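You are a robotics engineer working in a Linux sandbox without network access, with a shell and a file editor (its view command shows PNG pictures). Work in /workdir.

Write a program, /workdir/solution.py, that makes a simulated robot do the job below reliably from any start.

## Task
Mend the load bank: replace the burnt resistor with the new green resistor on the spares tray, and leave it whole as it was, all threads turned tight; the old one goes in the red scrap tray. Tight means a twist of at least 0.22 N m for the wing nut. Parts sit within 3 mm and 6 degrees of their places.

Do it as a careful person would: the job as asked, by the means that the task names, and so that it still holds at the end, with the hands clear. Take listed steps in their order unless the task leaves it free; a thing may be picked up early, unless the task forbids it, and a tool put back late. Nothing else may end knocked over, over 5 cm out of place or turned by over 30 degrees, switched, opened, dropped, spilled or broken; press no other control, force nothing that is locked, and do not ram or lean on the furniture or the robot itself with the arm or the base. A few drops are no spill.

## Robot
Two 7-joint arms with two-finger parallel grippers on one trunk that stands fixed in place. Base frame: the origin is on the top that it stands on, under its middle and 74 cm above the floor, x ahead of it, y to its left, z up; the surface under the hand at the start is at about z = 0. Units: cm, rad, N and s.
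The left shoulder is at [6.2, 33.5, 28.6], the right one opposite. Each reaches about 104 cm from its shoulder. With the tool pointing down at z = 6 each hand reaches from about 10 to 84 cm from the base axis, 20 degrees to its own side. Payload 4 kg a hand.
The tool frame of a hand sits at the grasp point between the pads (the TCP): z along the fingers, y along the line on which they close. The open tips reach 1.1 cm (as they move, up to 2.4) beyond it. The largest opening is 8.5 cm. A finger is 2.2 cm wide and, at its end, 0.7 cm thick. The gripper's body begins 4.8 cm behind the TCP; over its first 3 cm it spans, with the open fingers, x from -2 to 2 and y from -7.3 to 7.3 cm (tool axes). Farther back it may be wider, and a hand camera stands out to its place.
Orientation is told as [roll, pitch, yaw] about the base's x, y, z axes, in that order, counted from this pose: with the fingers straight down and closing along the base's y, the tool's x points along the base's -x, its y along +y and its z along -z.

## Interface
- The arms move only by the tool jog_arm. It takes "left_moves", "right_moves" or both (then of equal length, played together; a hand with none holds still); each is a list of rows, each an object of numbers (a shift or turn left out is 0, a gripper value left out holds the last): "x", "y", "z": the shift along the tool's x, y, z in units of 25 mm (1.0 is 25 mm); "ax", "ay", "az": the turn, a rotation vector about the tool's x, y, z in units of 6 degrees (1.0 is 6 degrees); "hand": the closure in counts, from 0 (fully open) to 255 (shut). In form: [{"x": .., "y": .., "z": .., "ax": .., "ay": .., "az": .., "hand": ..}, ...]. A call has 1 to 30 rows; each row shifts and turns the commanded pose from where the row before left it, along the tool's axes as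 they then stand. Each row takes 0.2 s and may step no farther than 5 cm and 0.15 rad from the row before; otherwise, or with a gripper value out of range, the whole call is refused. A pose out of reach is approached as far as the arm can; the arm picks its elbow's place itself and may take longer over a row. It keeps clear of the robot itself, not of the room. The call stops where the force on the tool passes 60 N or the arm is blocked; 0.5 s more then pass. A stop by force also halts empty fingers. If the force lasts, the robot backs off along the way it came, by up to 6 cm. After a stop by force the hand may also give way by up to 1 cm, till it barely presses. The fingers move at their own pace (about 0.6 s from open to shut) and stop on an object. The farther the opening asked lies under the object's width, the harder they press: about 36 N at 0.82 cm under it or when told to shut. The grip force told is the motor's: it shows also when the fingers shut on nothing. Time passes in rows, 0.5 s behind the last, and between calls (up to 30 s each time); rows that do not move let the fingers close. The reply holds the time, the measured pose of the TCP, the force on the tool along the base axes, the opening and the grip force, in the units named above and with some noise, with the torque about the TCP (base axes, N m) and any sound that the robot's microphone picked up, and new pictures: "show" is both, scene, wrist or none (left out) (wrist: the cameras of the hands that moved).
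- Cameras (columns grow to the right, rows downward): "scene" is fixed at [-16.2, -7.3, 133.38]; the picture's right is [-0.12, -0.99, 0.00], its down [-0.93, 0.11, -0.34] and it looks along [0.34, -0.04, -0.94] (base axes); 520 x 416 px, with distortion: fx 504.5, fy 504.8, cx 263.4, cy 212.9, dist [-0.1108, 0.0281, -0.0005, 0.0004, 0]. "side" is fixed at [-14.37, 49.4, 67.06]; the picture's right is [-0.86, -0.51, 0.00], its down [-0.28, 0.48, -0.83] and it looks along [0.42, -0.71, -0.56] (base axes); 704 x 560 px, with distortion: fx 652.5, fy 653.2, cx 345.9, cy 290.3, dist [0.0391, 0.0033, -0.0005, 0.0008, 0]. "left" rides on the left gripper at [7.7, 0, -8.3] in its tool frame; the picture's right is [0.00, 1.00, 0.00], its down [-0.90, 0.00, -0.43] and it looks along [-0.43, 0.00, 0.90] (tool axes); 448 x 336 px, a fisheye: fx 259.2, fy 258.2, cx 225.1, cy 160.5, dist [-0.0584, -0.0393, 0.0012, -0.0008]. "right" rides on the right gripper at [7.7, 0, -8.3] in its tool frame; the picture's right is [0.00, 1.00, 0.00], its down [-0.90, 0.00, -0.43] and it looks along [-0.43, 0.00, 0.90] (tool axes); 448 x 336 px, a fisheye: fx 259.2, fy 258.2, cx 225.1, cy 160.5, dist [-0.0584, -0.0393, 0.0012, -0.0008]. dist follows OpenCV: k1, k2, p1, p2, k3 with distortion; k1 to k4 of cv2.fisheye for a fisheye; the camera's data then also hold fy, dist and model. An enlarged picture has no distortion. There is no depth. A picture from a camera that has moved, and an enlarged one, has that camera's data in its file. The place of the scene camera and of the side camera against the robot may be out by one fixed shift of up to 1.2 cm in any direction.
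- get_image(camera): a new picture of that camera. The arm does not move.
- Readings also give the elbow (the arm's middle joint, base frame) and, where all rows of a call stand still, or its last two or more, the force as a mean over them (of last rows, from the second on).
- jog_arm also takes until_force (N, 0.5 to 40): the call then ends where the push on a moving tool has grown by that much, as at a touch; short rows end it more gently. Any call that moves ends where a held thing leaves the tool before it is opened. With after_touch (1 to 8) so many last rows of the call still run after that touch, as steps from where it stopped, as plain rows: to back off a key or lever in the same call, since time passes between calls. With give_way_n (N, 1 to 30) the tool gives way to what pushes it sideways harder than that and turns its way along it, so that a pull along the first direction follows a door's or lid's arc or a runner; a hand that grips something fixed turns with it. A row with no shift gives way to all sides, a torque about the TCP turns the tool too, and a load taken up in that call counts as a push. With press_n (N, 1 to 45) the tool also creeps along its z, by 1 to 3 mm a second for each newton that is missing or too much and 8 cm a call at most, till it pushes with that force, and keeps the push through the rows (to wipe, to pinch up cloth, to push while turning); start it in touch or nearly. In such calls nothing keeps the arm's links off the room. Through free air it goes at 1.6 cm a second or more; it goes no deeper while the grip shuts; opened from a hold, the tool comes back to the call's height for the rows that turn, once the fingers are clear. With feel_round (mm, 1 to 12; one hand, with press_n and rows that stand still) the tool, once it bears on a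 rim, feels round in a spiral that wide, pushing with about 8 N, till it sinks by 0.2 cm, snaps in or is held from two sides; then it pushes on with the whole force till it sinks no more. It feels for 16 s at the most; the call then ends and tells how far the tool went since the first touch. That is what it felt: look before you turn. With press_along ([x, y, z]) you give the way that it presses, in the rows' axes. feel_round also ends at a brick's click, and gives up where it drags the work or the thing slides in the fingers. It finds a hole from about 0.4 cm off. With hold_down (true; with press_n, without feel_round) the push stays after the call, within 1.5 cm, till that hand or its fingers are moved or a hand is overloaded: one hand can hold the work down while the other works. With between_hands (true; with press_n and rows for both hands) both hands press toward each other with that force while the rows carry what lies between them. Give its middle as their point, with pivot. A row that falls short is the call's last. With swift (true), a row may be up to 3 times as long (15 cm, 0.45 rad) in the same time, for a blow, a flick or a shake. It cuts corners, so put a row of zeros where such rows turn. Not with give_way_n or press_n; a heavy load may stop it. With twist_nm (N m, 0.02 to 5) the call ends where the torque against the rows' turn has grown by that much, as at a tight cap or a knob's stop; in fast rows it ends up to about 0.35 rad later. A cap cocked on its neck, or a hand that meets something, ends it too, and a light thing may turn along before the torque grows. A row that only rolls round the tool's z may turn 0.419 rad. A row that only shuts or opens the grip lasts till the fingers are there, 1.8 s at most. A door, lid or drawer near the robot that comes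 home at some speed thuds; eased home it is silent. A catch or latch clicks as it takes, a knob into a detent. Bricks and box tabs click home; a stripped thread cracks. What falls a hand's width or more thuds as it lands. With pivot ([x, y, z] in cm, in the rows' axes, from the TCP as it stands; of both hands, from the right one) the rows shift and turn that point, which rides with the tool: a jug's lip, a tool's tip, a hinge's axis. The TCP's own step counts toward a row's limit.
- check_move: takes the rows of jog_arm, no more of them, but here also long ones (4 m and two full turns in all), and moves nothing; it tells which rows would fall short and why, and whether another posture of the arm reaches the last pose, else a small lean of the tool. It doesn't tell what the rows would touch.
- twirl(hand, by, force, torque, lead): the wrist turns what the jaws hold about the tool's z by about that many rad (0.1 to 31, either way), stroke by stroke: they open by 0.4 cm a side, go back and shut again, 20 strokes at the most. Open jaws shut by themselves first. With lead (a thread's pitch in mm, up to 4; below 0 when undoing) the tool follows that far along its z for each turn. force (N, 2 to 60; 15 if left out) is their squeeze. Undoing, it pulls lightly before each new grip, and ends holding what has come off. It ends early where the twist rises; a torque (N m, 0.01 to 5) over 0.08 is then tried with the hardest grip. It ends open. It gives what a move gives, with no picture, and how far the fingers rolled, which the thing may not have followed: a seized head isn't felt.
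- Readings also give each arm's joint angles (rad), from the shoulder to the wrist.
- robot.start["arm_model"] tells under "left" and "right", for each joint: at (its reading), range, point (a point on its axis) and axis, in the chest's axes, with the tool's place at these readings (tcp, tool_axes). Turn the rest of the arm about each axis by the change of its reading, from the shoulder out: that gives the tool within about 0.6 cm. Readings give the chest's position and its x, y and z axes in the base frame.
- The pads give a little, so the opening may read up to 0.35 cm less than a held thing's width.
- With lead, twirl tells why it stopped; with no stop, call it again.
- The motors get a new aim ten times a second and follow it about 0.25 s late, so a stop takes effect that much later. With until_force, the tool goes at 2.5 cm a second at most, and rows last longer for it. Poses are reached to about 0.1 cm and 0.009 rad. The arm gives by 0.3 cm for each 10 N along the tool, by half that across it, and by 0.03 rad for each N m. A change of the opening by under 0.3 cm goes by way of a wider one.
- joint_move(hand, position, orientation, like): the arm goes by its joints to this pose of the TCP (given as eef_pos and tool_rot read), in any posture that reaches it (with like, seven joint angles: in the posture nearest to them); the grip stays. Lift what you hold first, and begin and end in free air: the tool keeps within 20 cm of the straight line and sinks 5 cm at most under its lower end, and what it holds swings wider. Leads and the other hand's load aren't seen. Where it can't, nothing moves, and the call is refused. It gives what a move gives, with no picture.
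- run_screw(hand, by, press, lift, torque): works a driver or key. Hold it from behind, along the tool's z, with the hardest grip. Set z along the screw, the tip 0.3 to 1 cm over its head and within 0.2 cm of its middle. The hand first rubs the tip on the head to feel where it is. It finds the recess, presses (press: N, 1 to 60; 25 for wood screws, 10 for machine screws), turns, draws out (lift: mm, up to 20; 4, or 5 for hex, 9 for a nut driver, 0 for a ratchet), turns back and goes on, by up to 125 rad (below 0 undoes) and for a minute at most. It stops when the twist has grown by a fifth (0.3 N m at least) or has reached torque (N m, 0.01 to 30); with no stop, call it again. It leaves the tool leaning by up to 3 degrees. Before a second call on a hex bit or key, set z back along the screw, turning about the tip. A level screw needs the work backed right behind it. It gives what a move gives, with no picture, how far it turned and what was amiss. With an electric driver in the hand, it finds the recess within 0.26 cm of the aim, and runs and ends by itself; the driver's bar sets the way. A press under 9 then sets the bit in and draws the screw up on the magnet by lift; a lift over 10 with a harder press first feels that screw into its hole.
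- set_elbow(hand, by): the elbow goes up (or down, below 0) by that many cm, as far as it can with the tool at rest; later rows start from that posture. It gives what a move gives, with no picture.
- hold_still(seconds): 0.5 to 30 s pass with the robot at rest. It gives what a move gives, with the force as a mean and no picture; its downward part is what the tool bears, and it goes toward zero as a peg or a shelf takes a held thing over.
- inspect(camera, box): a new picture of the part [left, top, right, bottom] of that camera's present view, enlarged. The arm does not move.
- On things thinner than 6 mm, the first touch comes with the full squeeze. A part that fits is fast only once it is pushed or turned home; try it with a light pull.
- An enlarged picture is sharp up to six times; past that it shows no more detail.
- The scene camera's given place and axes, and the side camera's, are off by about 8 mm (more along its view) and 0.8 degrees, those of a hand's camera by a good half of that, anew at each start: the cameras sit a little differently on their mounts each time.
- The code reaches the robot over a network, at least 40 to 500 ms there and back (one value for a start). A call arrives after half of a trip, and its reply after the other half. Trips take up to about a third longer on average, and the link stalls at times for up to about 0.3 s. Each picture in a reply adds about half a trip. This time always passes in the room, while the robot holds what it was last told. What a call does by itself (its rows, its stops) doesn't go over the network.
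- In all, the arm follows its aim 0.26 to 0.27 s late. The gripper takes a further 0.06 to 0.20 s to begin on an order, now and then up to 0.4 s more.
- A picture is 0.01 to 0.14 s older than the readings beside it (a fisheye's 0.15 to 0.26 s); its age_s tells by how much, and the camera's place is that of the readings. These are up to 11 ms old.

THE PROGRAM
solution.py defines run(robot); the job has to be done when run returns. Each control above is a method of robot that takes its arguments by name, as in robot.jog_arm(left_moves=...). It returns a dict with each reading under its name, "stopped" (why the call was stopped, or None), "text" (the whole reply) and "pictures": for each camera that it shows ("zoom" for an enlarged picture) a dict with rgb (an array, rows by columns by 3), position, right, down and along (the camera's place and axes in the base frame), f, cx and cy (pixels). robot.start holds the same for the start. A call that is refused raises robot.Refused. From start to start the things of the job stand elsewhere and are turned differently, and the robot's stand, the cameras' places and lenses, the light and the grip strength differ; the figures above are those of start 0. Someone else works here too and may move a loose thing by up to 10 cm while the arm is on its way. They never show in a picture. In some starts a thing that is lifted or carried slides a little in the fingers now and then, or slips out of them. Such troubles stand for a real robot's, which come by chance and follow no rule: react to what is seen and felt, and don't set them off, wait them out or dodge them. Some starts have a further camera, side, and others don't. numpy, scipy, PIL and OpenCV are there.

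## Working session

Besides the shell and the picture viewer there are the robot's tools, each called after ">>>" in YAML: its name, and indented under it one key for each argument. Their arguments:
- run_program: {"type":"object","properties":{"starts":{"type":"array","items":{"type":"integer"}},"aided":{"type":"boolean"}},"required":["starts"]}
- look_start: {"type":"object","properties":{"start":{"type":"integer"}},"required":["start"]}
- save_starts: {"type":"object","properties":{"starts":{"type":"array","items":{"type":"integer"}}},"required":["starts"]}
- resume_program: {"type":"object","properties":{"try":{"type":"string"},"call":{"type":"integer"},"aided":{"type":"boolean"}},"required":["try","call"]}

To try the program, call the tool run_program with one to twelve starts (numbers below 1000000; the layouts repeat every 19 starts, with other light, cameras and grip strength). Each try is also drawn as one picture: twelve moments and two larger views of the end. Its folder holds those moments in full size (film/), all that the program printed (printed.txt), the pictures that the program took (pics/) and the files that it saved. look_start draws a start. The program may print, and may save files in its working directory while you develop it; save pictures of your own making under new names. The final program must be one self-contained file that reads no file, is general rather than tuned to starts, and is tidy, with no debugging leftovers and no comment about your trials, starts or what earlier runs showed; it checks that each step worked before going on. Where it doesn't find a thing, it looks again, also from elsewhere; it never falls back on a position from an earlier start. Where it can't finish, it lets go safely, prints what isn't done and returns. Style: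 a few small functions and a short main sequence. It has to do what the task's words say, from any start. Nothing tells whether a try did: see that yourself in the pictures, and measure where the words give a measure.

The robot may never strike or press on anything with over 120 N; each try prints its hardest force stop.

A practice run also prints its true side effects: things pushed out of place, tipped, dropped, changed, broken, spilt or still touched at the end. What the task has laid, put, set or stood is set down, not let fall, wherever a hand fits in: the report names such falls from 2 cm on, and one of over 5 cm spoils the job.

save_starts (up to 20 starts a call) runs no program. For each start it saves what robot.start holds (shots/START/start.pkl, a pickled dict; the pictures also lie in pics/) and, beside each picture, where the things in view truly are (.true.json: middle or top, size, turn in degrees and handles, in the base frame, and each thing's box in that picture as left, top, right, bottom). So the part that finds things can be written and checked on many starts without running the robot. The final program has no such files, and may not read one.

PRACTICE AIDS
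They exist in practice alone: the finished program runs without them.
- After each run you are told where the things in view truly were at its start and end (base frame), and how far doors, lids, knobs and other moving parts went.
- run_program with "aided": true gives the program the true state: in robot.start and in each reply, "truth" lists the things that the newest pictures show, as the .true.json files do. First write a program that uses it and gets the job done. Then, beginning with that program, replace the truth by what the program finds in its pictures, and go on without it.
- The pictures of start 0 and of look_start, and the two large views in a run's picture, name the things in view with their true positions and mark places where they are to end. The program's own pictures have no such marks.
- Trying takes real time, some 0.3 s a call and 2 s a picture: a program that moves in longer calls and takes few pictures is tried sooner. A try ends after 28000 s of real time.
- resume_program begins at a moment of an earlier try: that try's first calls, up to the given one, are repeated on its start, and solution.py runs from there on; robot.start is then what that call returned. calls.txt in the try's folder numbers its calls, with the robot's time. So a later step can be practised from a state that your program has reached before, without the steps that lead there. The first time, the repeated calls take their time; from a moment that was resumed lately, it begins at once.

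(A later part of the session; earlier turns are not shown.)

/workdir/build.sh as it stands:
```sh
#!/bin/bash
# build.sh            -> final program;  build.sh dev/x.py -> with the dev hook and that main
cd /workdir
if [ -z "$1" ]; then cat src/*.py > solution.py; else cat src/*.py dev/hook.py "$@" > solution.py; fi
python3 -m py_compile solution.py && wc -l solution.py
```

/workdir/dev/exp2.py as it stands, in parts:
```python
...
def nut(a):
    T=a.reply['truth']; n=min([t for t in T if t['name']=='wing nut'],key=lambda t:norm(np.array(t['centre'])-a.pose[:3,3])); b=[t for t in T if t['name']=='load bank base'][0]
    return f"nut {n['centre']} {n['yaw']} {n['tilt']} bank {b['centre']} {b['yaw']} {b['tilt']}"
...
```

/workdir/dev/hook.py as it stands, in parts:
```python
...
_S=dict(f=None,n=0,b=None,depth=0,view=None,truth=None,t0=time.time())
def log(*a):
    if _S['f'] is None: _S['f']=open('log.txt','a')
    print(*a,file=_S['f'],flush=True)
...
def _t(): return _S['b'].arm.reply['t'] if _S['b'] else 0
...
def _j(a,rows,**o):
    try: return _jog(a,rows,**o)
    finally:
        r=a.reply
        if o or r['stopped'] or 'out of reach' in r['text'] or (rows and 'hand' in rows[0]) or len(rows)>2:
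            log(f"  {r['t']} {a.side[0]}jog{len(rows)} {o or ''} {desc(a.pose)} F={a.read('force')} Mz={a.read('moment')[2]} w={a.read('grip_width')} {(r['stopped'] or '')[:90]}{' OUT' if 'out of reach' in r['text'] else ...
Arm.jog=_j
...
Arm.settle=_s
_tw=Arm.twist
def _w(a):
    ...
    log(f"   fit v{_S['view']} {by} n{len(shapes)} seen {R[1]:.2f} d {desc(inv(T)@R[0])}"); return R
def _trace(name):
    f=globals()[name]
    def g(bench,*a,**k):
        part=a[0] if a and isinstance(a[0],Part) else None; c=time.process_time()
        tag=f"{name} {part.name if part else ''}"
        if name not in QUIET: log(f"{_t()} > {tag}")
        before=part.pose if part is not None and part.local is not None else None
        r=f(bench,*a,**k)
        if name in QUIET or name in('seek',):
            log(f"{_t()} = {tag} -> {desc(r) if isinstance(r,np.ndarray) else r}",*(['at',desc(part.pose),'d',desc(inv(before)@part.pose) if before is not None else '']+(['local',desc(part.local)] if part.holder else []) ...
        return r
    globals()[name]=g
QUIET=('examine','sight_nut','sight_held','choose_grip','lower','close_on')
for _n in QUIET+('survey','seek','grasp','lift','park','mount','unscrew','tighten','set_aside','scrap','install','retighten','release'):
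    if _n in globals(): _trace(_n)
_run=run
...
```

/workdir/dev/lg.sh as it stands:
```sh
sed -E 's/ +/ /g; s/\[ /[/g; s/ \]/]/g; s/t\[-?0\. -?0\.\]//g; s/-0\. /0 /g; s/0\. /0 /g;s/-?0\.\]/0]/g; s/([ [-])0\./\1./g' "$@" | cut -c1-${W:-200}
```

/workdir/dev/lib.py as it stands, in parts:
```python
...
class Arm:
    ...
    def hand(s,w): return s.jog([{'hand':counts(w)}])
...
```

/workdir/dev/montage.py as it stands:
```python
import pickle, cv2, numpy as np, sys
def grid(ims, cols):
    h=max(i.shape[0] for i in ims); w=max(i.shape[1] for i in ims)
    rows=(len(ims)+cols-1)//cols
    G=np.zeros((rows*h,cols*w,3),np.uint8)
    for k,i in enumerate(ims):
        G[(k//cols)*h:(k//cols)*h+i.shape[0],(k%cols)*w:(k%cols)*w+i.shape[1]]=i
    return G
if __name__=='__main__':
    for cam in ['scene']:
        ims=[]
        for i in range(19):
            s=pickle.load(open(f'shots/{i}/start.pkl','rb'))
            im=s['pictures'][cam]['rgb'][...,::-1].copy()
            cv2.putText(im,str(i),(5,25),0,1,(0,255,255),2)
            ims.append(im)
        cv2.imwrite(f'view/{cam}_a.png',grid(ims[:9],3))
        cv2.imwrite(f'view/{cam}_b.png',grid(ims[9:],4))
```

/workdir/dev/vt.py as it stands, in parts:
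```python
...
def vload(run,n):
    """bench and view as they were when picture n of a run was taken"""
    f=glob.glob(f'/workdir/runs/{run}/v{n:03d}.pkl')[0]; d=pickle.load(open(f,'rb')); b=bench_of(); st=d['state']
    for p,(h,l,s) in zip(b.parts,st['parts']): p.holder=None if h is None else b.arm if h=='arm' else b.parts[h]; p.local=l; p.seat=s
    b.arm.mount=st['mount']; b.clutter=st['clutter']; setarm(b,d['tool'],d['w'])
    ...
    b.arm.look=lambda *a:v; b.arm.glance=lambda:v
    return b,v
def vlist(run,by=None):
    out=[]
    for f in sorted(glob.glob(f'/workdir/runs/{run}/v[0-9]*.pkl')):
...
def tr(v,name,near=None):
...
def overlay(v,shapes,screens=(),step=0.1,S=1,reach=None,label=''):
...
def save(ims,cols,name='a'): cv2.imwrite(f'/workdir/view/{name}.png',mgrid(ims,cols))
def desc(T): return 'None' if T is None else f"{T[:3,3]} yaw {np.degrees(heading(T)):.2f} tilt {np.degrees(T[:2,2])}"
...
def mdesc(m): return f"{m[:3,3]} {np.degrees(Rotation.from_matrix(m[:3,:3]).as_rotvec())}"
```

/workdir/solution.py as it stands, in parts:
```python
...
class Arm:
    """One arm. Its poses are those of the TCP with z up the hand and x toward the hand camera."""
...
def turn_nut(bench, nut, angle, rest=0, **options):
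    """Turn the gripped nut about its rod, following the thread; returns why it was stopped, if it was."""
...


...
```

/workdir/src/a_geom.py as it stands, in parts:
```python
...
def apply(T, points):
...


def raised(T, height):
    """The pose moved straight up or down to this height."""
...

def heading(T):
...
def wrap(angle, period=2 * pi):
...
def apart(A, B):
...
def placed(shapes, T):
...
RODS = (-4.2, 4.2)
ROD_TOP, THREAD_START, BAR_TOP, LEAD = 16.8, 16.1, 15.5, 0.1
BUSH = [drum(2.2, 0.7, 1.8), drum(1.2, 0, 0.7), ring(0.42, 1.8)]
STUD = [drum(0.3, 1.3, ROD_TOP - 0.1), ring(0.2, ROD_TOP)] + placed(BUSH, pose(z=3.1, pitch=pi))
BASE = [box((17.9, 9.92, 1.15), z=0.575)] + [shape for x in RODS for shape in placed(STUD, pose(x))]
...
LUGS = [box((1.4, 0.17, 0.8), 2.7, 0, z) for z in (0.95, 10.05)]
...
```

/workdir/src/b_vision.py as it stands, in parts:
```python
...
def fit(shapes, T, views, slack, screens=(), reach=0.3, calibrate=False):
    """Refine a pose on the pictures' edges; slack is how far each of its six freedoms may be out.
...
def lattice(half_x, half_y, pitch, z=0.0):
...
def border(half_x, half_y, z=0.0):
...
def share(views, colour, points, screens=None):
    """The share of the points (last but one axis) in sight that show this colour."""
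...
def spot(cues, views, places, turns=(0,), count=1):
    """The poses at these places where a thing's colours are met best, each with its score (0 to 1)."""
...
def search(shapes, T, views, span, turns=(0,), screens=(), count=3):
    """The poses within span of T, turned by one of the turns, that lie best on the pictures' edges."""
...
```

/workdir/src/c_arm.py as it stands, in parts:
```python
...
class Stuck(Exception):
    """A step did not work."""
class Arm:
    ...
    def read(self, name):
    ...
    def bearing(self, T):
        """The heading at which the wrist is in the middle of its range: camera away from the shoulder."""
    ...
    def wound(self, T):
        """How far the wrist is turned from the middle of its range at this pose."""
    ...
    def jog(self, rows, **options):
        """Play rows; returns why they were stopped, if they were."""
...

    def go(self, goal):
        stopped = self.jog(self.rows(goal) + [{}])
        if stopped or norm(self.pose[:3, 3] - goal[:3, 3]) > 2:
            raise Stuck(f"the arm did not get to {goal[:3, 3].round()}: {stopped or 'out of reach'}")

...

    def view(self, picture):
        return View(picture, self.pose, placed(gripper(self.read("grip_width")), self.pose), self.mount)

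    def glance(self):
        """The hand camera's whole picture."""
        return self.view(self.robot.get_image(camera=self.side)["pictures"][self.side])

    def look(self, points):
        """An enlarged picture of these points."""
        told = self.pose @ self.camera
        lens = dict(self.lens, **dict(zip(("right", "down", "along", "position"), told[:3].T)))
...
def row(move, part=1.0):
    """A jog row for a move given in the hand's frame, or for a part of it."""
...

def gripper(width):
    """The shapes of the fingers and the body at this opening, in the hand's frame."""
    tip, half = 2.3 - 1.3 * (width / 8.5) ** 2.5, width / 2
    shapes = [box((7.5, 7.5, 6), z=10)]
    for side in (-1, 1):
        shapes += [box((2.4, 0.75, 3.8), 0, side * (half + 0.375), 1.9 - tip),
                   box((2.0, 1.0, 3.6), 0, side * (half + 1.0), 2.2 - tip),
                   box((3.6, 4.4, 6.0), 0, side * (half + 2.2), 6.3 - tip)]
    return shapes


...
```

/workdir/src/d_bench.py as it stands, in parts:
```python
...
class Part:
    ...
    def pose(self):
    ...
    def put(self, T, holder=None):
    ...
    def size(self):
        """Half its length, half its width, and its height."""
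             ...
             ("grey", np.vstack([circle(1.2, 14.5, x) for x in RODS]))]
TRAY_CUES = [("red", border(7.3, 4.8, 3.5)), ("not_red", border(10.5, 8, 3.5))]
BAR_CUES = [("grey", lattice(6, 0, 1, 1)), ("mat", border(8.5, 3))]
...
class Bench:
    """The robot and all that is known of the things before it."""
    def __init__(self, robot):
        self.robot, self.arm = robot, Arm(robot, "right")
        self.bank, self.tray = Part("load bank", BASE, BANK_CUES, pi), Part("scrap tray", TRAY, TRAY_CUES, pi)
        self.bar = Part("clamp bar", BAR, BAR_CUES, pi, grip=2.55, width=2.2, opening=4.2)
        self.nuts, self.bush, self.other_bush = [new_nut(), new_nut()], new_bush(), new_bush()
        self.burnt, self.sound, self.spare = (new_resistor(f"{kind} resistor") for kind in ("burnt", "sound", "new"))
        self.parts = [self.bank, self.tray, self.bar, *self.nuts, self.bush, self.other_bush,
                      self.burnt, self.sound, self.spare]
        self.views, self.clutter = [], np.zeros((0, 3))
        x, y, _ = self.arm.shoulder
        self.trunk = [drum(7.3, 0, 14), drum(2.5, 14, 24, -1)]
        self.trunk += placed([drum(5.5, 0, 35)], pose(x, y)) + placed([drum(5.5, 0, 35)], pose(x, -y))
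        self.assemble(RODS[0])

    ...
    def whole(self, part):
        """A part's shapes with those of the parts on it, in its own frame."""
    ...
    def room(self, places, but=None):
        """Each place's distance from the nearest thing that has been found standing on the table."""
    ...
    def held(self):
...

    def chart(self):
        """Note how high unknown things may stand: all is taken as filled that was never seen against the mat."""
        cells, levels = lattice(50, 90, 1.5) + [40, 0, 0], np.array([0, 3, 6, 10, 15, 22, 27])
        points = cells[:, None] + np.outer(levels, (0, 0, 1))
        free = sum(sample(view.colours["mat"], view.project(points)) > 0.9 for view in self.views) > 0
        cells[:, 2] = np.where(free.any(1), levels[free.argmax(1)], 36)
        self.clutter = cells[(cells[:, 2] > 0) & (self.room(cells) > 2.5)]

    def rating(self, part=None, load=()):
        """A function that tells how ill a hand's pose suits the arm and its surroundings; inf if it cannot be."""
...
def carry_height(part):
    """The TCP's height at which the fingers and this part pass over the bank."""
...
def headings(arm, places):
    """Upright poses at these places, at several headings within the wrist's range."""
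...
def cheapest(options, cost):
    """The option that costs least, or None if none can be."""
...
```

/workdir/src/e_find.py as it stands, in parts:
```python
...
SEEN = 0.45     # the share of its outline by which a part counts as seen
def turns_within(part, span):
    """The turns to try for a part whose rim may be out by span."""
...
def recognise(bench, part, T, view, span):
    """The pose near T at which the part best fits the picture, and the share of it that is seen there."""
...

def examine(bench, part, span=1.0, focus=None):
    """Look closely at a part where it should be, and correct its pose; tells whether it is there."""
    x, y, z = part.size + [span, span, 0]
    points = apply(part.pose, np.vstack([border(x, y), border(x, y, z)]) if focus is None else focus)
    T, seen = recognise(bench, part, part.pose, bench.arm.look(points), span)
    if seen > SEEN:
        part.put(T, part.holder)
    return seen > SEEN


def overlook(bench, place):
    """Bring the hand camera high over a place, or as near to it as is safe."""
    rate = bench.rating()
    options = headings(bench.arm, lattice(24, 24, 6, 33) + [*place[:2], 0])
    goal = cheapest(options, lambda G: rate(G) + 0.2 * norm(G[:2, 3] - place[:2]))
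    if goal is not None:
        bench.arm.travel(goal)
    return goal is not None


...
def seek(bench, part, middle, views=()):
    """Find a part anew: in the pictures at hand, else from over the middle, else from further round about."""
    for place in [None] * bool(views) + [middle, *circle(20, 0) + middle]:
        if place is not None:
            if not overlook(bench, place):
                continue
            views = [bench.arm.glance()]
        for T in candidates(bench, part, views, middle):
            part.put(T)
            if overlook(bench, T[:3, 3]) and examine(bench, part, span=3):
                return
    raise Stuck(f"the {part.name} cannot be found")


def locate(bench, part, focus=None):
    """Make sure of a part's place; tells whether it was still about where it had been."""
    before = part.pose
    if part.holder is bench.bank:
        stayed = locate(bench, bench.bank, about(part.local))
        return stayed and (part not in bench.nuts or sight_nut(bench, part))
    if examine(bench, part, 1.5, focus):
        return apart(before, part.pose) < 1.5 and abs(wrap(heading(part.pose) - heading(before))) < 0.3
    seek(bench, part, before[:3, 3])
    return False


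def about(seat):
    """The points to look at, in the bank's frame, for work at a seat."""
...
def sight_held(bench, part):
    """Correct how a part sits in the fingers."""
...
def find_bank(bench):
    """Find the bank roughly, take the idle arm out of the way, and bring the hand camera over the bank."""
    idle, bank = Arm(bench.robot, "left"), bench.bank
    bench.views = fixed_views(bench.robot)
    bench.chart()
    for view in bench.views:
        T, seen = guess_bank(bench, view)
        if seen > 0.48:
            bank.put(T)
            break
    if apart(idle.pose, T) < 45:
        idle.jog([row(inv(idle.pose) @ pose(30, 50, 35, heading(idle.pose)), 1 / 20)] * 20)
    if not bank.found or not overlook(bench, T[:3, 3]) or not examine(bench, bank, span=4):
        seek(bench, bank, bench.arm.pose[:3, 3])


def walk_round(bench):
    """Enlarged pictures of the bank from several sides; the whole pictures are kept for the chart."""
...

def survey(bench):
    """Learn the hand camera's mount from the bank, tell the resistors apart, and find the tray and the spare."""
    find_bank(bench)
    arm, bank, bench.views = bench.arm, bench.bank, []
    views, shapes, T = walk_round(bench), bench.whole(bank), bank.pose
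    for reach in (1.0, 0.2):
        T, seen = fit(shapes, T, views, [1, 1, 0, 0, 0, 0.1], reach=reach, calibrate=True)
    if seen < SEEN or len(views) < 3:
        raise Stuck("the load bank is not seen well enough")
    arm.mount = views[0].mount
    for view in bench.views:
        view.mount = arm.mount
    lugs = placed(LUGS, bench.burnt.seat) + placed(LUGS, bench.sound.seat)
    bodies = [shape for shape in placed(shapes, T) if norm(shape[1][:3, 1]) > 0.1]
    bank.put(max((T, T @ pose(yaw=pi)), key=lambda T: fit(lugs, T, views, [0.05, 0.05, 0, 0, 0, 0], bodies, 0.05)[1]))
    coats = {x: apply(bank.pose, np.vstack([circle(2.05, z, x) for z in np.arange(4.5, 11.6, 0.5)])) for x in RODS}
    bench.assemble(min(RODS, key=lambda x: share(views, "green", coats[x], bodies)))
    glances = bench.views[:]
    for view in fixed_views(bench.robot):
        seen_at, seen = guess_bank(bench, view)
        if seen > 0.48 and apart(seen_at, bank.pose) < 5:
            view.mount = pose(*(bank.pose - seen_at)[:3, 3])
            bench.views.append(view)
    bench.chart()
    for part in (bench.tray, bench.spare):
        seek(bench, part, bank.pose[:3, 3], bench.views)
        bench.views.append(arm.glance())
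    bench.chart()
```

```bash
cd /workdir; W=170 dev/lg.sh runs/014_start11/log.txt | grep -E 'fit|examine' | head -14; cat > dev/t12.py <<'E'
from vt import *
run='014_start11'
ns=vlist(run,['walk_round']); vs=[vload(run,n) for n in ns]; b=vs[0][0]
views=[v for _,v in vs if v.lens['rgb'].shape[0]==v.lens['rgb'].shape[1] or v.lens.get('model')!='fisheye']
print(len(views),desc(b.bank.pose),tr(views[0],'load bank base'))
T=b.bank.pose; shapes=b.whole(b.bank)
ims=[overlay(v,placed(shapes,T),step=.25) for v in views]
for reach in (1.0,0.2,0.2):
    T,seen=fit(shapes,T,views,[1,1,0,0,0,.1],reach=reach,calibrate=True); print(seen,desc(T),mdesc(views[0].mount))
ims+=[overlay(v,placed(shapes,T),step=.25) for v in views]
save([cv2.resize(i,(330,330),interpolation=cv2.INTER_AREA) for i in ims],len(views))
E
cd dev; OMP_NUM_THREADS=1 python3 t12.py
```

```text
 fit vNone guess_bank n8 seen .69 d [.07 .02 0] y-.3 
 fit vNone guess_bank n8 seen .26 d [.19 .14 0] y2.7 
 fit vNone guess_bank n8 seen .26 d [-.18 .18 0] y2.6 
 fit v1 recognise n36 seen .66 d [.05 .01 0] y-.0 
 fit v1 recognise n36 seen .49 d [-.02 -.31 0] y3.4 
20.1 = examine load bank -> True at [20.03 -13.97 0] y123.7  d [2.74 .01 0] y-.0  cpu 6.6
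 fit v13 survey n36 seen .41 d [-.26 -.24 0] y-.3 
 fit v13 survey n36 seen .40 d [-.02 -.01 0] y-.0 
6 [ 20.029 -13.972   0.   ] yaw 123.70 tilt [0. 0.] {'name': 'load bank base', 'centre': [21.2, -14.3, 8.4], 'size': [18.0, 10.0, 16.8], 'yaw': -57.0, 'tilt': 0, 'foot_top_z': [0.0, 16.8]}
0.4070406583432183 [ 20.371 -14.054   0.   ] yaw 123.40 tilt [0. 0.] [ 0.261 -0.088 -0.28 ] [-0.249  0.216 -0.228]
0.3956372414749182 [ 20.39  -14.062   0.   ] yaw 123.39 tilt [0. 0.] [ 0.268 -0.104 -0.278] [-0.262  0.215 -0.243]
0.4051703517979944 [ 20.395 -14.063   0.   ] yaw 123.39 tilt [0. 0.] [ 0.27  -0.104 -0.275] [-0.269  0.215 -0.234]
```

View /workdir/view/a.png

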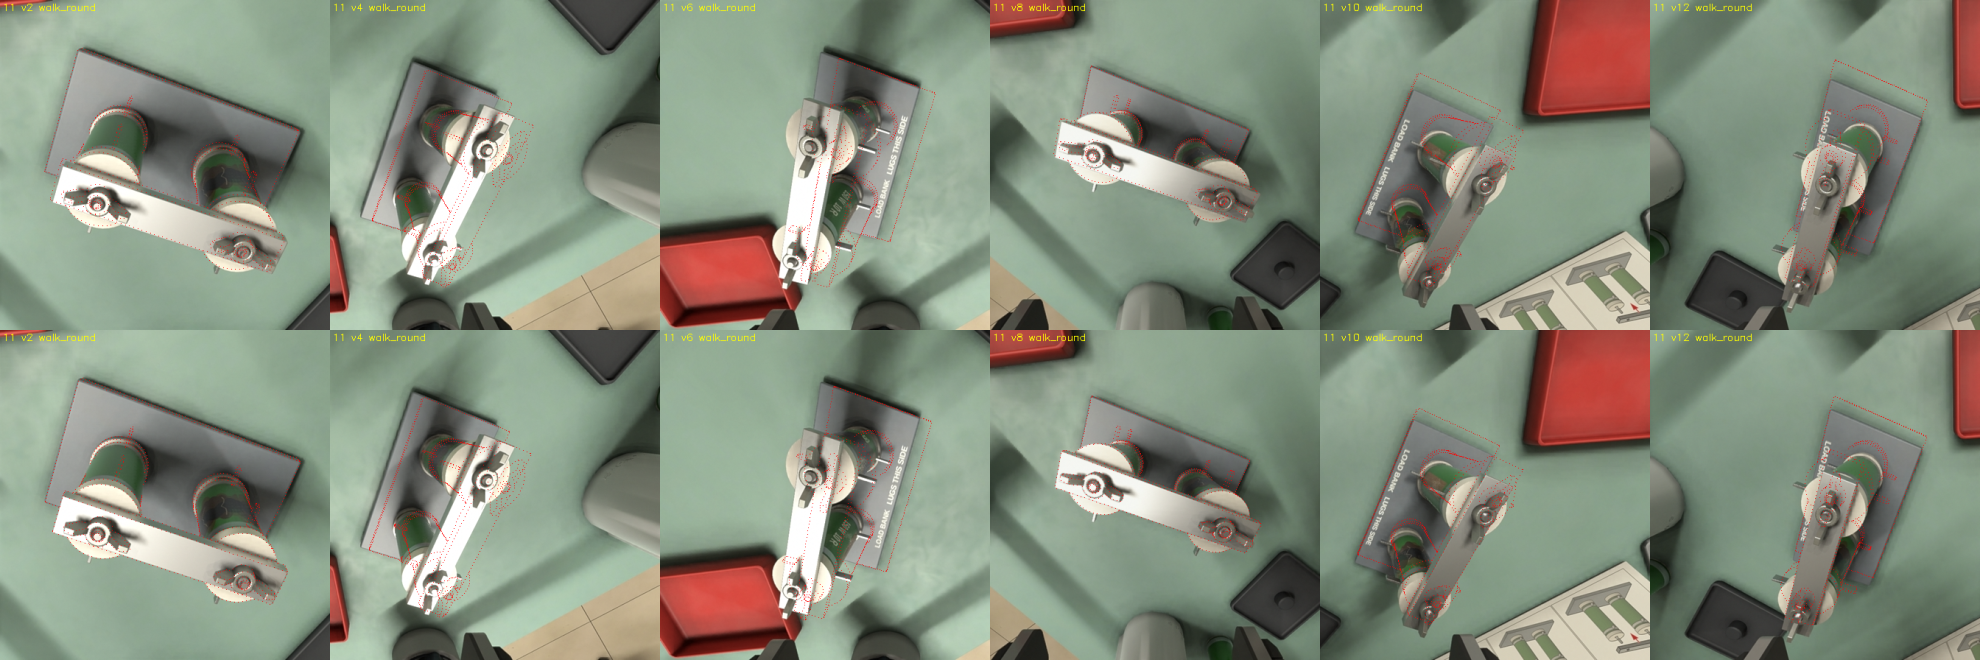

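```bash
cd /workdir; cp -r src src_v1; python3 - <<'E'
import re
def sub(f,a,b):
    s=open(f).read(); assert s.count(a)==1,(f,a,s.count(a)); open(f,'w').write(s.replace(a,b))
def cut(f,a,z,b):
    s=open(f).read(); i=s.index(a); j=s.index(z,i); open(f,'w').write(s[:i]+b+s[j:])
f='src/c_arm.py'
cut(f,'    def go(self, goal):','    def view(self, picture):','''    def reaches(self, goal):
        """Go straight to a pose; tells whether the arm got there."""
        stopped = self.jog(self.rows(goal) + [{}])
        if stopped:
            raise Stuck(f"the arm was held up: {stopped}")
        return norm(self.pose[:3, 3] - goal[:3, 3]) < 1 and abs(wrap(heading(self.pose) - heading(goal))) < 0.1

    def go(self, goal):
        if not self.reaches(goal):
            raise Stuck(f"the arm does not reach {goal[:3, 3].round()}")

    def unwind(self):
        """High over the table, take the posture in which the arm's joints have most room."""
        self.reaches(raised(self.pose, 40))
        like = [self.bearing(self.pose), 0, 0, 1.8, 0, 1.3, self.wound(self.pose)]
        try:
            self.reply = self.robot.joint_move(hand=self.side, position=self.read("eef_pos").tolist(),
                                               orientation=self.read("tool_rot").tolist(), like=list(map(float, like)))
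        except self.robot.Refused as reason:
            raise Stuck(f"the arm cannot change its posture: {reason}")

    def travel(self, goal):
        """Rise to the goal's height and cross over to it, well clear of the shoulder."""
        stops = [raised(self.pose, goal[2, 3])] if self.pose[2, 3] < goal[2, 3] - 1.5 else []
        swing = wrap(self.bearing(goal) - self.bearing(self.pose))
        if abs(swing) > 1:
            x, y, _ = apply(pose(*self.shoulder, self.bearing(goal) - swing / 2), [30, 0, 0])
            stops.append(pose(x, y, max(self.pose[2, 3], goal[2, 3]), heading(self.pose) + swing / 2))
        for stop in stops + [goal]:
            if not self.reaches(stop):
                self.unwind()
                self.go(stop)

    def feel(self, goal, step=0.5, force=4.0):
        """Move gently to a pose unless something is met on the way; tells whether it was."""
        met = self.jog(self.rows(goal, step), until_force=force)
        if not met and norm(self.pose[:3, 3] - goal[:3, 3]) > 1:
            raise Stuck(f"the arm does not reach {goal[:3, 3].round()}")
        return bool(met)

    def feel_round(self):
        """Press lightly downward and feel round for the opening."""
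        self.jog([{}] * 2, press_n=8, feel_round=3, press_along=(self.pose[2, :3] * [-1, 1, 1]).tolist())

    def settle(self, goal, point=(0, 0, 0)):
        """Work off the last of the miss at a pose, judged sideways at a point that rides with the hand."""
        for _ in range(4):
            miss = inv(self.pose) @ goal
            if norm((apply(goal, point) - apply(self.pose, point))[:2]) < 0.06 and abs(miss[2, 3]) < 0.15:
                break
            self.jog([row(miss, 0.7), {}])

    def open(self, width):
        self.jog([grip_row(width)])

    def roll(self, angle, width=None, lead=0.0, **options):
        """Set the opening and turn the hand about its own axis; returns why it was stopped, if it was."""
        count = int(abs(angle) / 0.41) + 1
        rows = [row(pose(z=lead * angle / count / (2 * pi), yaw=angle / count))] * count
        return self.jog(rows if width is None else [grip_row(width)] + rows, **options)

    def twist(self):
        """The torque on the hand about the upright, as the mean of a few readings."""
        moments = [self.robot.hold_still(seconds=0.5)[f"{self.side}_moment"] for _ in range(4)]
        return np.mean(moments, 0)[2]

''')
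sub(f,'def gripper(width):','''def grip_row(width):
    return {"hand": float(np.clip(255 * (1 - width / 8.5), 0, 255))}


def gripper(width):''')
f='src/a_geom.py'
sub(f,'ROD_TOP, THREAD_START, BAR_TOP, LEAD = 16.8, 16.1, 15.5, 0.1','ROD_TOP, THREAD_START, BAR_TOP, SPIGOT_TOP, LEAD = 16.8, 16.1, 15.5, 3.1, 0.1')
sub(f,'placed(BUSH, pose(z=3.1, pitch=pi))','placed(BUSH, pose(z=SPIGOT_TOP, pitch=pi))')
f='src/d_bench.py'
sub(f,'''    def chart(self):''','''    def glance(self):
        """The hand camera's whole picture, less what the held part hides."""
        view, part = self.arm.glance(), self.held()
        view.fingers += placed(part.bounds, part.pose) if part else []
        return view

    def chart(self):''')
sub(f,'''        self.clutter = cells[(cells[:, 2] > 0) & (self.room(cells) > 2.5)]''','''        self.clutter = cells[(cells[:, 2] > 0) & (self.room(cells) > 2.5)]
        self.mat = cells[cells[:, 2] == 0]''')
sub(f,'self.views, self.clutter = [], np.zeros((0, 3))','self.views, self.clutter, self.mat = [], np.zeros((0, 3)), np.zeros((0, 3))')
sub(f,'''TRAY_CUES = [("red", border(7.3, 4.8, 3.5)), ("not_red", border(10.5, 8, 3.5))]''','''TRAY_CUES = [("red", np.vstack([border(7, 4.5, 3.5), border(8, 5.5, 3.5)])),
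             ("not_red", np.vstack([border(9.5, 7, 3), border(10.5, 8, 3)]))]''')
f='src/e_find.py'
cut(f,'def examine(','def overlook(','''def examine(bench, part, span=1.0, focus=None):
    """Look closely at a part where it should be, and correct its pose; tells whether it is there."""
    if part is bench.tray:
        places = lattice(span + 1, span + 1, 0.5) + part.pose[:3, 3]
        (seen, T), = spot(part.cues, [bench.glance()], places, turns_within(part, 99)[::2])
        there = seen > 0.75
    else:
        x, y, z = part.size + [span, span, 0]
        points = apply(part.pose, np.vstack([border(x, y), border(x, y, z)]) if focus is None else focus)
        T, seen = recognise(bench, part, part.pose, bench.arm.look(points), span)
        there = seen > SEEN
    if there:
        part.put(T, part.holder)
    return there


''')
sub(f,'views = [bench.arm.glance()]','views = [bench.glance()]')
sub(f,'abs(wrap(heading(part.pose) - heading(before))) < 0.3','abs(wrap(heading(part.pose) - heading(before), part.period or 2 * pi)) < 0.3')
cut(f,'def survey(','    lugs = placed(LUGS','''def calibrate(bench, views):
    """Solve for the bank's pose and the hand camera's mount together."""
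    shapes, T = bench.whole(bench.bank), bench.bank.pose
    shifts = np.concatenate([(search(shapes, T, [view], 3, count=1)[0] - T)[:2, 3] for view in views])
    causes = np.vstack([np.c_[np.eye(2), -view.tool[:2, :2]] for view in views])
    shift = least_squares(lambda x: np.r_[causes @ x - shifts, x / 10], np.zeros(4), loss="soft_l1", f_scale=0.2).x
    T = pose(*shift[:2]) @ T
    for view in views:
        view.mount = pose(*shift[2:]) @ view.mount
    for reach in (0.6, 0.2):
        T, seen = fit(shapes, T, views, [1, 1, 0, 0, 0, 0.1], reach=reach, calibrate=True)
    if seen < SEEN or len(views) < 3:
        raise Stuck("the load bank is not seen well enough")
    bench.bank.put(T)
    for seer in (bench.arm, *bench.views):
        seer.mount = views[0].mount


def survey(bench):
    """Learn the hand camera's mount from the bank, tell the resistors apart, and find the tray and the spare."""
    find_bank(bench)
    arm, bank, bench.views = bench.arm, bench.bank, []
    views = walk_round(bench)
    calibrate(bench, views)
    shapes, T = bench.whole(bank), bank.pose
''')
sub(f,'    glances = bench.views[:]\n','')
E
cat > src/f_work.py <<'E'


# ---------------------------------------------------------------- handling the parts

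def hover(G, height):
    """The pose back along the hand at this height."""
    return G @ pose(z=max(height - G[2, 3], 0) / G[2, 2])


def choose_grip(bench, part, goals=()):
    """The hand's best pose on a part, in the part's frame; if it can be, one that also serves at one of the goals."""
    rate = bench.rating(part)
    leans = [0] if part in bench.nuts else np.radians([0, 8, -8, 16, -16, 24, -24, 31])
    grips = [pose(0, 0, part.grip, angle + half, lean) for lean in leans for angle in part.angles for half in (0, pi)]
    grip = cheapest(grips, lambda grip: rate(part.pose @ grip) + min([rate(T @ grip) for T in goals] + [100]))
    if grip is None:
        raise Stuck(f"the hand cannot get at the {part.name}")
    return grip


def approach(bench, part, goals=()):
    """Bring the open fingers round a part, where a look from above has just shown it."""
    arm = bench.arm
    arm.open(part.opening)
    for _ in range(5):
        grip = choose_grip(bench, part, goals)
        if apart(arm.pose, part.pose @ grip) > 0.5 or arm.pose[2, 3] > carry_height(None):
            arm.travel(hover(part.pose @ grip, carry_height(None) + 1))
        before = part.pose
        if locate(bench, part) and abs(wrap(heading(part.pose) - heading(before))) < 0.5:
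            if not arm.feel(part.pose @ grip):
                return arm.settle(part.pose @ grip)
            arm.go(hover(arm.pose, carry_height(None) + 1))
    raise Stuck(f"the fingers do not get round the {part.name}")


def grasp(bench, part, goals=()):
    arm = bench.arm
    approach(bench, part, goals)
    arm.open(part.width - 1)
    if abs(arm.read("grip_width") - part.width) > 0.4:
        arm.open(part.opening)
        raise Stuck(f"the fingers do not hold the {part.name}")
    part.put(part.pose, arm)


def lift(bench, part):
    """Draw the held part straight up until it is clear of the bank; if it holds fast, let go of it."""
    arm, start = bench.arm, bench.arm.pose
    on_bank = bench.room(part.pose[None, :3, 3], bench.tray)[0] == 0 and part.pose[2, 3] > 1.5
    top = raised(start, carry_height(part) if on_bank else start[2, 3] + 2.5)
    for _ in range(4):
        if not arm.feel(top, force=7):
            return arm.travel(raised(top, carry_height(part))) if not on_bank else None
    arm.feel(start, step=0.15)
    release(bench, part, bench.bank if on_bank else None)
    raise Stuck(f"the {part.name} does not come off")


def lower(bench, part, T, entry):
    """Let the held part down to a pose, with care from the entry's height on; tells whether it bears there."""
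    arm, above = bench.arm, raised(T, entry + 0.7) @ inv(part.local)
    if arm.pose[2, 3] < above[2, 3] + 0.5 or not arm.feel(above):
        arm.settle(above, part.local[:3, 3])
        return arm.feel(pose(z=-0.6) @ T @ inv(part.local), step=0.15) and bears(part, T)
    return False


def bears(part, T):
    return abs(part.pose[2, 3] - T[2, 3]) < 0.28


def release(bench, part, holder=None):
    """Let go of the held part where it is, and draw the hand back."""
    arm = bench.arm
    part.put(pose(*part.pose[:3, 3], heading(part.pose)), holder)
    arm.open(part.opening)
    arm.go(hover(arm.pose, carry_height(None) + 1))


def set_down(bench, part, places, is_free):
    """Stand the held part at the best of the places (a function), once a look from above shows it free."""
    arm = bench.arm
    for _ in range(5):
        rate = bench.rating(part, placed(part.bounds, part.local))
        options = [T @ pose(yaw=-heading(inv(part.local))) for T in headings(arm, places())]
        T = cheapest(options, lambda T: rate(T @ inv(part.local)) + 0.08 * apart(T, bench.bank.pose))
        if T is None:
            break
        above = raised(T @ inv(part.local), carry_height(part))
        arm.travel(above)
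        if is_free(T):
            sight_held(bench, part)
            lower(bench, part, T, T[2, 3])
            if part.pose[2, 3] < T[2, 3] + 0.45:
                release(bench, part)
                part.put(raised(part.pose, T[2, 3]))
                return
            arm.go(above)
        bench.mat = bench.mat[norm(bench.mat - T[:3, 3], axis=1) > 4]
    raise Stuck(f"there is no place to set the {part.name} down")


def park(bench, part):
    """Stand the held part on a free place of the mat."""
    def places():
        near = bench.mat[norm(bench.mat - bench.bank.pose[:3, 3], axis=1) < 38]
        return near[::3]

    def is_free(T):
        points, views = apply(T, lattice(*part.size[:2] + 2, 0.7)), [bench.glance()]
        return share(views, "any", points) - share(views, "mat", points) < 0.12

    set_down(bench, part, places, is_free)
    locate(bench, part)


def mount(bench, part, seat):
    """Thread the held part onto its rod and down to this pose in the bank's frame."""
    arm, bank = bench.arm, bench.bank
    for _ in range(4):
        above = raised(bank.pose @ seat @ inv(part.local), carry_height(part))
        arm.travel(pose(yaw=heading(above)) @ pose(-4, 2.5) @ pose(yaw=-heading(above)) @ above)
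        if not locate(bench, bank, about(seat)):
            continue
        sight_held(bench, part)
        T = bank.pose @ seat
        arm.go(raised(T, ROD_TOP + 0.7) @ inv(part.local))
        if lower(bench, part, T, SPIGOT_TOP if part.lugs else ROD_TOP):
            return
        for _ in range(2):
            arm.feel_round()
            if bears(part, T):
                return
        lift(bench, part)
    raise Stuck(f"the {part.name} does not go into its place")


# ---------------------------------------------------------------- the wing nuts

LOOSE = 1.9     # the opening at which the fingers drive a nut by its wings and leave its hub free
PLAY = 0.6      # the angle by which the wings then trail the hand
TIGHT = 0.32    # N m


def note_nut(bench, nut, turned, trail=0.0):
    """Note the nut on its rod after the hand has turned it by this angle."""
    local = inv(bench.bank.pose) @ nut.pose
    turn = heading(inv(bench.bank.pose) @ bench.arm.pose) - trail
    nut.holder, nut.local = bench.bank, pose(nut.seat[0, 3], 0, local[2, 3] + LEAD * turned / (2 * pi), turn)


def stroke(bench, nut, way):
    """Run the nut up (way 1) or down (way -1) by half a turn at most; tells whether it resisted."""
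    arm = bench.arm
    if way * arm.wound(arm.pose) > 0.8:
        arm.roll(-way * pi, nut.opening)
    G = pose(*nut.pose[:2, 3], np.clip(nut.pose[2, 3], BAR_TOP, THREAD_START) + nut.grip, heading(arm.pose))
    if norm((G - arm.pose)[:3, 3]) > 0.25:
        arm.settle(G)
    before = arm.wound(arm.pose)
    stopped = arm.roll(way * pi / 2 - before, LOOSE, LEAD, twist_nm=0.18)
    note_nut(bench, nut, arm.wound(arm.pose) - before, way * PLAY)
    return bool(stopped)


def unscrew(bench, nut):
    """Run the nut up to the end of its thread, and a little further."""
    approach(bench, nut)
    while not stroke(bench, nut, 1) and nut.local[2, 3] < THREAD_START + 0.025:
        pass
    nut.local = raised(nut.local, min(nut.local[2, 3], THREAD_START))


def wrench(bench, nut):
    """Turn the seated nut on in small steps, bearing down on it so that the bank stays; tells whether it got tight."""
    arm, before = bench.arm, bench.arm.wound(bench.arm.pose)
    arm.jog([grip_row(0), row(pose(z=-0.25))])
    tight = False
    while not tight and arm.wound(arm.pose) > -2.3:
        arm.roll(-0.12)
        tight = arm.read("moment")[2] > TIGHT and arm.twist() > TIGHT
    arm.jog([grip_row(nut.opening), row(pose(z=0.25))])
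    note_nut(bench, nut, arm.wound(arm.pose) - before, -PLAY)
    return tight


def tighten(bench, nut):
    """Run the nut down its thread and turn it tight."""
    arm = bench.arm
    approach(bench, nut)
    for _ in range(18):
        if stroke(bench, nut, -1) and wrench(bench, nut):
            arm.go(hover(arm.pose, carry_height(None) + 1))
            if nut.local[2, 3] > BAR_TOP + 0.15:
                raise Stuck("the wing nut binds above the bar")
            nut.local = raised(nut.local, BAR_TOP)
            return
    nut.local = raised(nut.local, BAR_TOP)
    raise Stuck("the wing nut does not get tight")


# ---------------------------------------------------------------- the job

def take(bench, part, goals=()):
    """Pick a part up, unless it is in the hand already."""
    if part in bench.nuts and part.holder is bench.bank:
        unscrew(bench, part)
    if part.holder is not bench.arm:
        grasp(bench, part, goals)
    lift(bench, part)


def set_aside(bench, part):
    take(bench, part)
    park(bench, part)


def scrap(bench, part):
    take(bench, part)
    set_down(bench, part, lambda: [apply(bench.tray.pose, [0, 0, 0.5])], lambda T: locate(bench, bench.tray))
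    locate(bench, part)


def fit_in(bench, part, seats):
    """Pick a part up and mount it at the handiest of these seats, changing the grip on the way if need be."""
    for _ in range(3):
        take(bench, part, [bench.bank.pose @ seat for seat in seats])
        rate = bench.rating(part)
        seat = cheapest(seats, lambda seat: rate(bench.bank.pose @ seat @ inv(part.local)))
        if seat is not None:
            return mount(bench, part, seat)
        park(bench, part)
    raise Stuck(f"the hand cannot bring the {part.name} to its place")


def install(bench, part):
    turns = [0] if part.lugs else np.arange(0, 2 * pi, part.period or pi / 2)
    fit_in(bench, part, [part.seat @ pose(yaw=turn) for turn in turns])
    release(bench, part, bench.bank)
    part.local = part.seat


def fasten(bench, nut):
    arm = bench.arm
    fit_in(bench, nut, [raised(nut.seat, THREAD_START) @ pose(yaw=turn) for turn in np.arange(8) * pi / 4])
    before = arm.wound(arm.pose)
    arm.roll(-2 - before, lead=LEAD, twist_nm=0.18)
    note_nut(bench, nut, 0)
    nut.local = raised(nut.local, THREAD_START + LEAD * (arm.wound(arm.pose) - before) / (2 * pi))
    tighten(bench, nut)


def recover(bench):
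    """Get the hand up and clear after a step has failed, and note a part that it has lost."""
    arm, part = bench.arm, bench.held()
    if part and abs(arm.read("grip_width") - part.width) > 0.4:
        part.put(pose(*part.pose[:2, 3], 0, heading(part.pose)))
        part = None
    if not part:
        arm.open(max(arm.read("grip_width"), 4.6))
        arm.feel(hover(arm.pose, carry_height(None) + 1), force=15)
    if abs(arm.read("joint angles")[0]) > 2.9 and not part:
        arm.unwind()


def persist(bench, step, *parts):
    """Do a step, if need be at the second or third go."""
    for _ in range(2):
        try:
            return step(bench, *parts)
        except Stuck as trouble:
            print(f"trying again: {trouble}")
            recover(bench)
    return step(bench, *parts)


def run(robot):
    bench = Bench(robot)
    first, second = bench.nuts
    persist(bench, survey)
    for part in (first, second, bench.bar, bench.bush):
        persist(bench, set_aside, part)
    persist(bench, scrap, bench.burnt)
    for part in (bench.spare, bench.bush, bench.bar):
        persist(bench, install, part)
    persist(bench, fasten, second)
    persist(bench, fasten, first)
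    persist(bench, tighten, second)
E
cat > dev/t12.py <<'E'
from vt import *
for run in sorted(os.path.basename(r) for r in glob.glob('/workdir/runs/014_*')):
    ns=vlist(run,['walk_round']); vs=[vload(run,n) for n in ns]; b=vs[0][0]
    views=[v for _,v in vs if v.lens.get('model')!='fisheye']; t=time.time()
    F=fit
    def fit(*a,**k):
        r=F(*a,**k); print('  seen',round(r[1],2),end=''); return r
    calibrate(b,views); fit=F
    print(' ',run,len(views),desc(b.bank.pose),tr(views[0],'load bank base')['centre'],mdesc(b.arm.mount),round(time.time()-t,1))
    for n in vlist(run,['is_free']):
        b,v=vload(run,n); part=b.held(); T=raised(part.pose,0); points=apply(T,lattice(*part.size[:2]+2,.7)); vv=[b.glance()]
        print('    free',n,part.name,T[:2,3].round(),round(share(vv,'any',points),2),round(share(vv,'mat',points),2))
    for n in vlist(run,['seek','survey']):
        b,v=vload(run,n); t=[t for t in v.truth if 'scrap' in t['name']]
        if t and v.lens.get('model')=='fisheye' and norm(v.tool[:2,3]-t[0]['top'][:2])<15:
            b.tray.put(pose(*np.add(t[0]['top'][:2],[1,-1]))); t0=time.time()
            (seen,T),=spot(b.tray.cues,[b.glance()],lattice(4,4,.5)+b.tray.pose[:3,3],turns_within(b.tray,99)[::2]); print('    tray',n,round(seen,2),desc(T),t[0]['top'],t[0]['yaw'],round(time.time()-t0,1))
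E
cd dev; OMP_NUM_THREADS=1 python3 t12.py
```

```text
  014_start0 6 [ 27.736 -13.678   0.   ] yaw 81.16 tilt [0. 0.] [27.6, -13.7, 8.4] [ 0.044 -0.065 -0.186] [ 0.089 -0.28  -0.11 ] 11.0
  014_start1 6 [ 22.726 -11.742   0.   ] yaw 89.77 tilt [0. 0.] [22.8, -11.7, 8.4] [0.205 0.005 0.022] [0.296 0.343 0.071] 10.3
  014_start11 6 [ 21.213 -14.241   0.   ] yaw 123.11 tilt [0. 0.] [21.2, -14.3, 8.4] [ 0.608 -0.86  -0.309] [-0.313  0.211 -0.475] 12.5
  014_start12 6 [ 53.615 -59.635   0.   ] yaw 4.12 tilt [0. 0.] [53.7, -59.7, 8.4] [ 0.316 -0.046 -0.343] [-0.334 -0.432 -0.108] 11.8
    free 45 wing nut [ 57. -47.] 0.91 0.91
    free 77 wing nut [ 48. -71.] 0.91 0.91
    free 82 clamp bar [ 39. -65.] 0.72 0.71
    free 87 ceramic bush [ 65. -47.] 0.91 0.91
    tray 15 0.89 [ 45.  -36.7   0. ] yaw -24.27 tilt [0. 0.] [45.0, -36.7, 0.5] -24.0 0.5
  014_start15 6 [13.534 -6.83   0.   ] yaw 97.51 tilt [0. 0.] [13.4, -6.8, 8.4] [-0.106  0.028 -0.628] [-0.398  0.007 -0.028] 13.4
    free 54 wing nut [22. -4.] 0.91 0.91
    free 84 wing nut [26.  2.] 0.91 0.91
    free 89 clamp bar [32.  2.] 0.69 0.69
    free 90 clamp bar [ 32. -22.] 0.71 0.62
    free 91 clamp bar [ 1. 17.] 0.67 0.66
    tray 22 0.88 [18.2 17.4  0. ] yaw 67.41 tilt [0. 0.] [17.7, 17.4, 0.5] -111.0 0.5
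    tray 24 0.89 [17.7 17.4  0. ] yaw 67.41 tilt [0. 0.] [17.7, 17.4, 0.5] -111.0 0.3
  014_start18 4 [ 19.484 -16.442   0.   ] yaw 65.92 tilt [0. 0.] [19.4, -16.3, 8.4] [ 0.17   0.259 -0.05 ] [ 0.33  -0.321  0.058] 7.4
    free 43 wing nut [ 32. -20.] 0.91 0.91
    tray 11 0.9 [18.7  8.4  0. ] yaw -62.01 tilt [0. 0.] [18.7, 8.4, 0.5] -61.0 0.4
```

```bash
cd /workdir; cat > dev/ed.py <<'E'
def sub(f,a,b):
    f='/workdir/'+f; s=open(f).read(); assert s.count(a)==1,(f,a,s.count(a)); open(f,'w').write(s.replace(a,b))
def cut(f,a,z,b):
    f='/workdir/'+f; s=open(f).read(); i=s.index(a); j=s.index(z,i) if z else len(s); open(f,'w').write(s[:i]+b+s[j:])
E
PYTHONPATH=dev python3 - <<'E'
from ed import *
f='src/f_work.py'
sub(f,'''    top = raised(start, carry_height(part) if on_bank else start[2, 3] + 2.5)
    for _ in range(4):
        if not arm.feel(top, force=7):
            return arm.travel(raised(top, carry_height(part))) if not on_bank else None
''','''    for _ in range(4):
        if not arm.feel(raised(start, carry_height(part) if on_bank else start[2, 3] + 2.5), force=7):
            return
''')
sub(f,'''        near = bench.mat[norm(bench.mat - bench.bank.pose[:3, 3], axis=1) < 38]
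        return near[::3]
''','''        return bench.mat[norm(bench.mat - bench.bank.pose[:3, 3], axis=1) < 35][::4]
''')
cut(f,'def note_nut(','# ---------------------------------------------------------------- the job','''def turn_nut(bench, nut, angle, width=None, **options):
    """Turn the hand at a nut on its rod and note where that takes the nut; tells whether the turn was stopped."""
    arm, before = bench.arm, bench.arm.wound(bench.arm.pose)
    stopped = arm.roll(angle, width, LEAD, **options)
    height = nut.local[2, 3] + LEAD * (arm.wound(arm.pose) - before) / (2 * pi)
    trail = np.sign(angle) * PLAY * (width == LOOSE)
    nut.local = pose(nut.seat[0, 3], 0, height, heading(inv(bench.bank.pose) @ arm.pose) - trail)
    return bool(stopped)


def stroke(bench, nut, way):
    """Run the nut up (way 1) or down (way -1) by about half a turn; tells whether it resisted."""
    arm = bench.arm
    if way * arm.wound(arm.pose) > 0.8:
        arm.roll(-way * pi, nut.opening)
    G = pose(*nut.pose[:2, 3], np.clip(nut.pose[2, 3], BAR_TOP, THREAD_START) + nut.grip, heading(arm.pose))
    if norm((G - arm.pose)[:3, 3]) > 0.25:
        arm.settle(G)
    return turn_nut(bench, nut, way * pi / 2 - arm.wound(arm.pose), LOOSE, twist_nm=0.18)


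def unscrew(bench, nut):
    """Run the nut up to the end of its thread, and a little further."""
    approach(bench, nut)
    while not stroke(bench, nut, 1) and nut.local[2, 3] < THREAD_START + 0.025:
        pass
    nut.local = raised(nut.local, min(nut.local[2, 3], THREAD_START))


def run_down(bench, nut):
    """Start the held nut on its thread and run it down until it meets the bar."""
    nut.holder, nut.local = bench.bank, raised(nut.seat, THREAD_START)
    turn_nut(bench, nut, -2 - bench.arm.wound(bench.arm.pose), twist_nm=0.18)
    approach(bench, nut)
    while not stroke(bench, nut, -1):
        if nut.local[2, 3] < BAR_TOP - 0.25:
            nut.local = raised(nut.local, BAR_TOP)
            raise Stuck("the wing nut does not take the thread")
    if nut.local[2, 3] > BAR_TOP + 0.15:
        raise Stuck("the wing nut binds above the bar")
    nut.local = raised(nut.local, BAR_TOP)


def tighten(bench, nut):
    """Turn the seated nut on in small steps until it is tight, bearing down on it so that the bank stays put."""
    arm = bench.arm
    for _ in range(3):
        approach(bench, nut)
        arm.jog([grip_row(0), row(pose(z=-0.25))])
        while arm.wound(arm.pose) > -2.3:
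            turn_nut(bench, nut, -0.12)
            if arm.read("moment")[2] > TIGHT and arm.twist() > TIGHT:
                nut.local = raised(nut.local, BAR_TOP)
                arm.open(nut.opening)
                return arm.go(hover(arm.pose, carry_height(None) + 1))
    raise Stuck("the wing nut does not get tight")


''')
cut(f,'def fasten(','def recover(','''def screw_on(bench, nut):
    fit_in(bench, nut, [raised(nut.seat, THREAD_START) @ pose(yaw=turn) for turn in np.arange(8) * pi / 4])
    run_down(bench, nut)


''')
cut(f,'    persist(bench, fasten, second)',None,'''    for nut in (second, first):
        persist(bench, screw_on, nut)
        persist(bench, tighten, nut)
    persist(bench, tighten, second)
''')
sub('src/d_bench.py','self.robot, self.arm = robot, Arm(robot, "right")','self.robot, self.arm, self.idle = robot, Arm(robot, "right"), Arm(robot, "left")')
sub('src/e_find.py','idle, bank = Arm(bench.robot, "left"), bench.bank','idle, bank = bench.idle, bench.bank')
f='dev/hook.py'
cut(f,"QUIET=(","    if _n in globals()","""QUIET=('examine','sight_nut','sight_held','choose_grip','lower','stroke')
for _n in QUIET+('survey','seek','grasp','lift','park','mount','unscrew','run_down','tighten','set_aside','scrap','install','screw_on','release','recover'):
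""")
sub(f,"""        r=f(bench,*a,**k)
""","""        try: r=f(bench,*a,**k)
        except Stuck as e:
            if not hasattr(e,'told'): e.told=1; log(f"{_t()} STUCK in {tag}: {e}",_true(part))
            raise
        if name in('lower','stroke','sight_held','release','tighten','mount','grasp'): log(f"   true {name}",_true(part))
""")
sub(f,"def _trace(name):","""def _true(part):
    T=_S['b'].arm.reply.get('truth') or []; out=''
    for p in (part,_S['b'].bank):
        if p is None or not p.found: continue
        c=[t for t in T if p.name.replace('new','green') in t['name'] and 'centre' in t and 'leaf' not in t['name']]
        if c:
            t=min(c,key=lambda t:norm(t['centre']-apply(p.pose,[0,0,p.size[2]/2]))); out+=f" {p.name[:9]} {t['centre']} y{t['yaw']} t{t.get('tilt')}"
    return out
def _trace(name):""")
sub(f,"if o or r['stopped']","if 'feel_round' in o: log('   FR',[l for l in r['text'].split('\\n') if ':' not in l[:24] or 'feel' in l or 'felt' in l])\n        if o or r['stopped'] or abs(r[a.side+'_moment'][2])>.1")
sub(f,"_tw=Arm.twist","""_un=Arm.unwind
def _u(a):
    log('  unwind from',a.read('joint angles')); _un(a); log('  ',a.reply['t'],'unwound',a.read('joint angles'),desc(a.pose))
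Arm.unwind=_u
_tw=Arm.twist""")
sub(f,"{r.get('sound') or ''}","{[l for l in r['text'].split(chr(10)) if 'sound' in l.lower() or 'hear' in l.lower()] or ''}")
E
: > dev/empty.py; ./build.sh dev/empty.py; python3 -m pyflakes solution.py 2>/dev/null | head; grep -rhi -o -E '.{0,60}(sound|heard|microphone).{0,80}' runs/00*/printed.txt runs/0*/log.txt 2>/dev/null | grep -v 'resistor' | sort | uniq -c | sort -rn | head -5
```

```text
1209 solution.py
```

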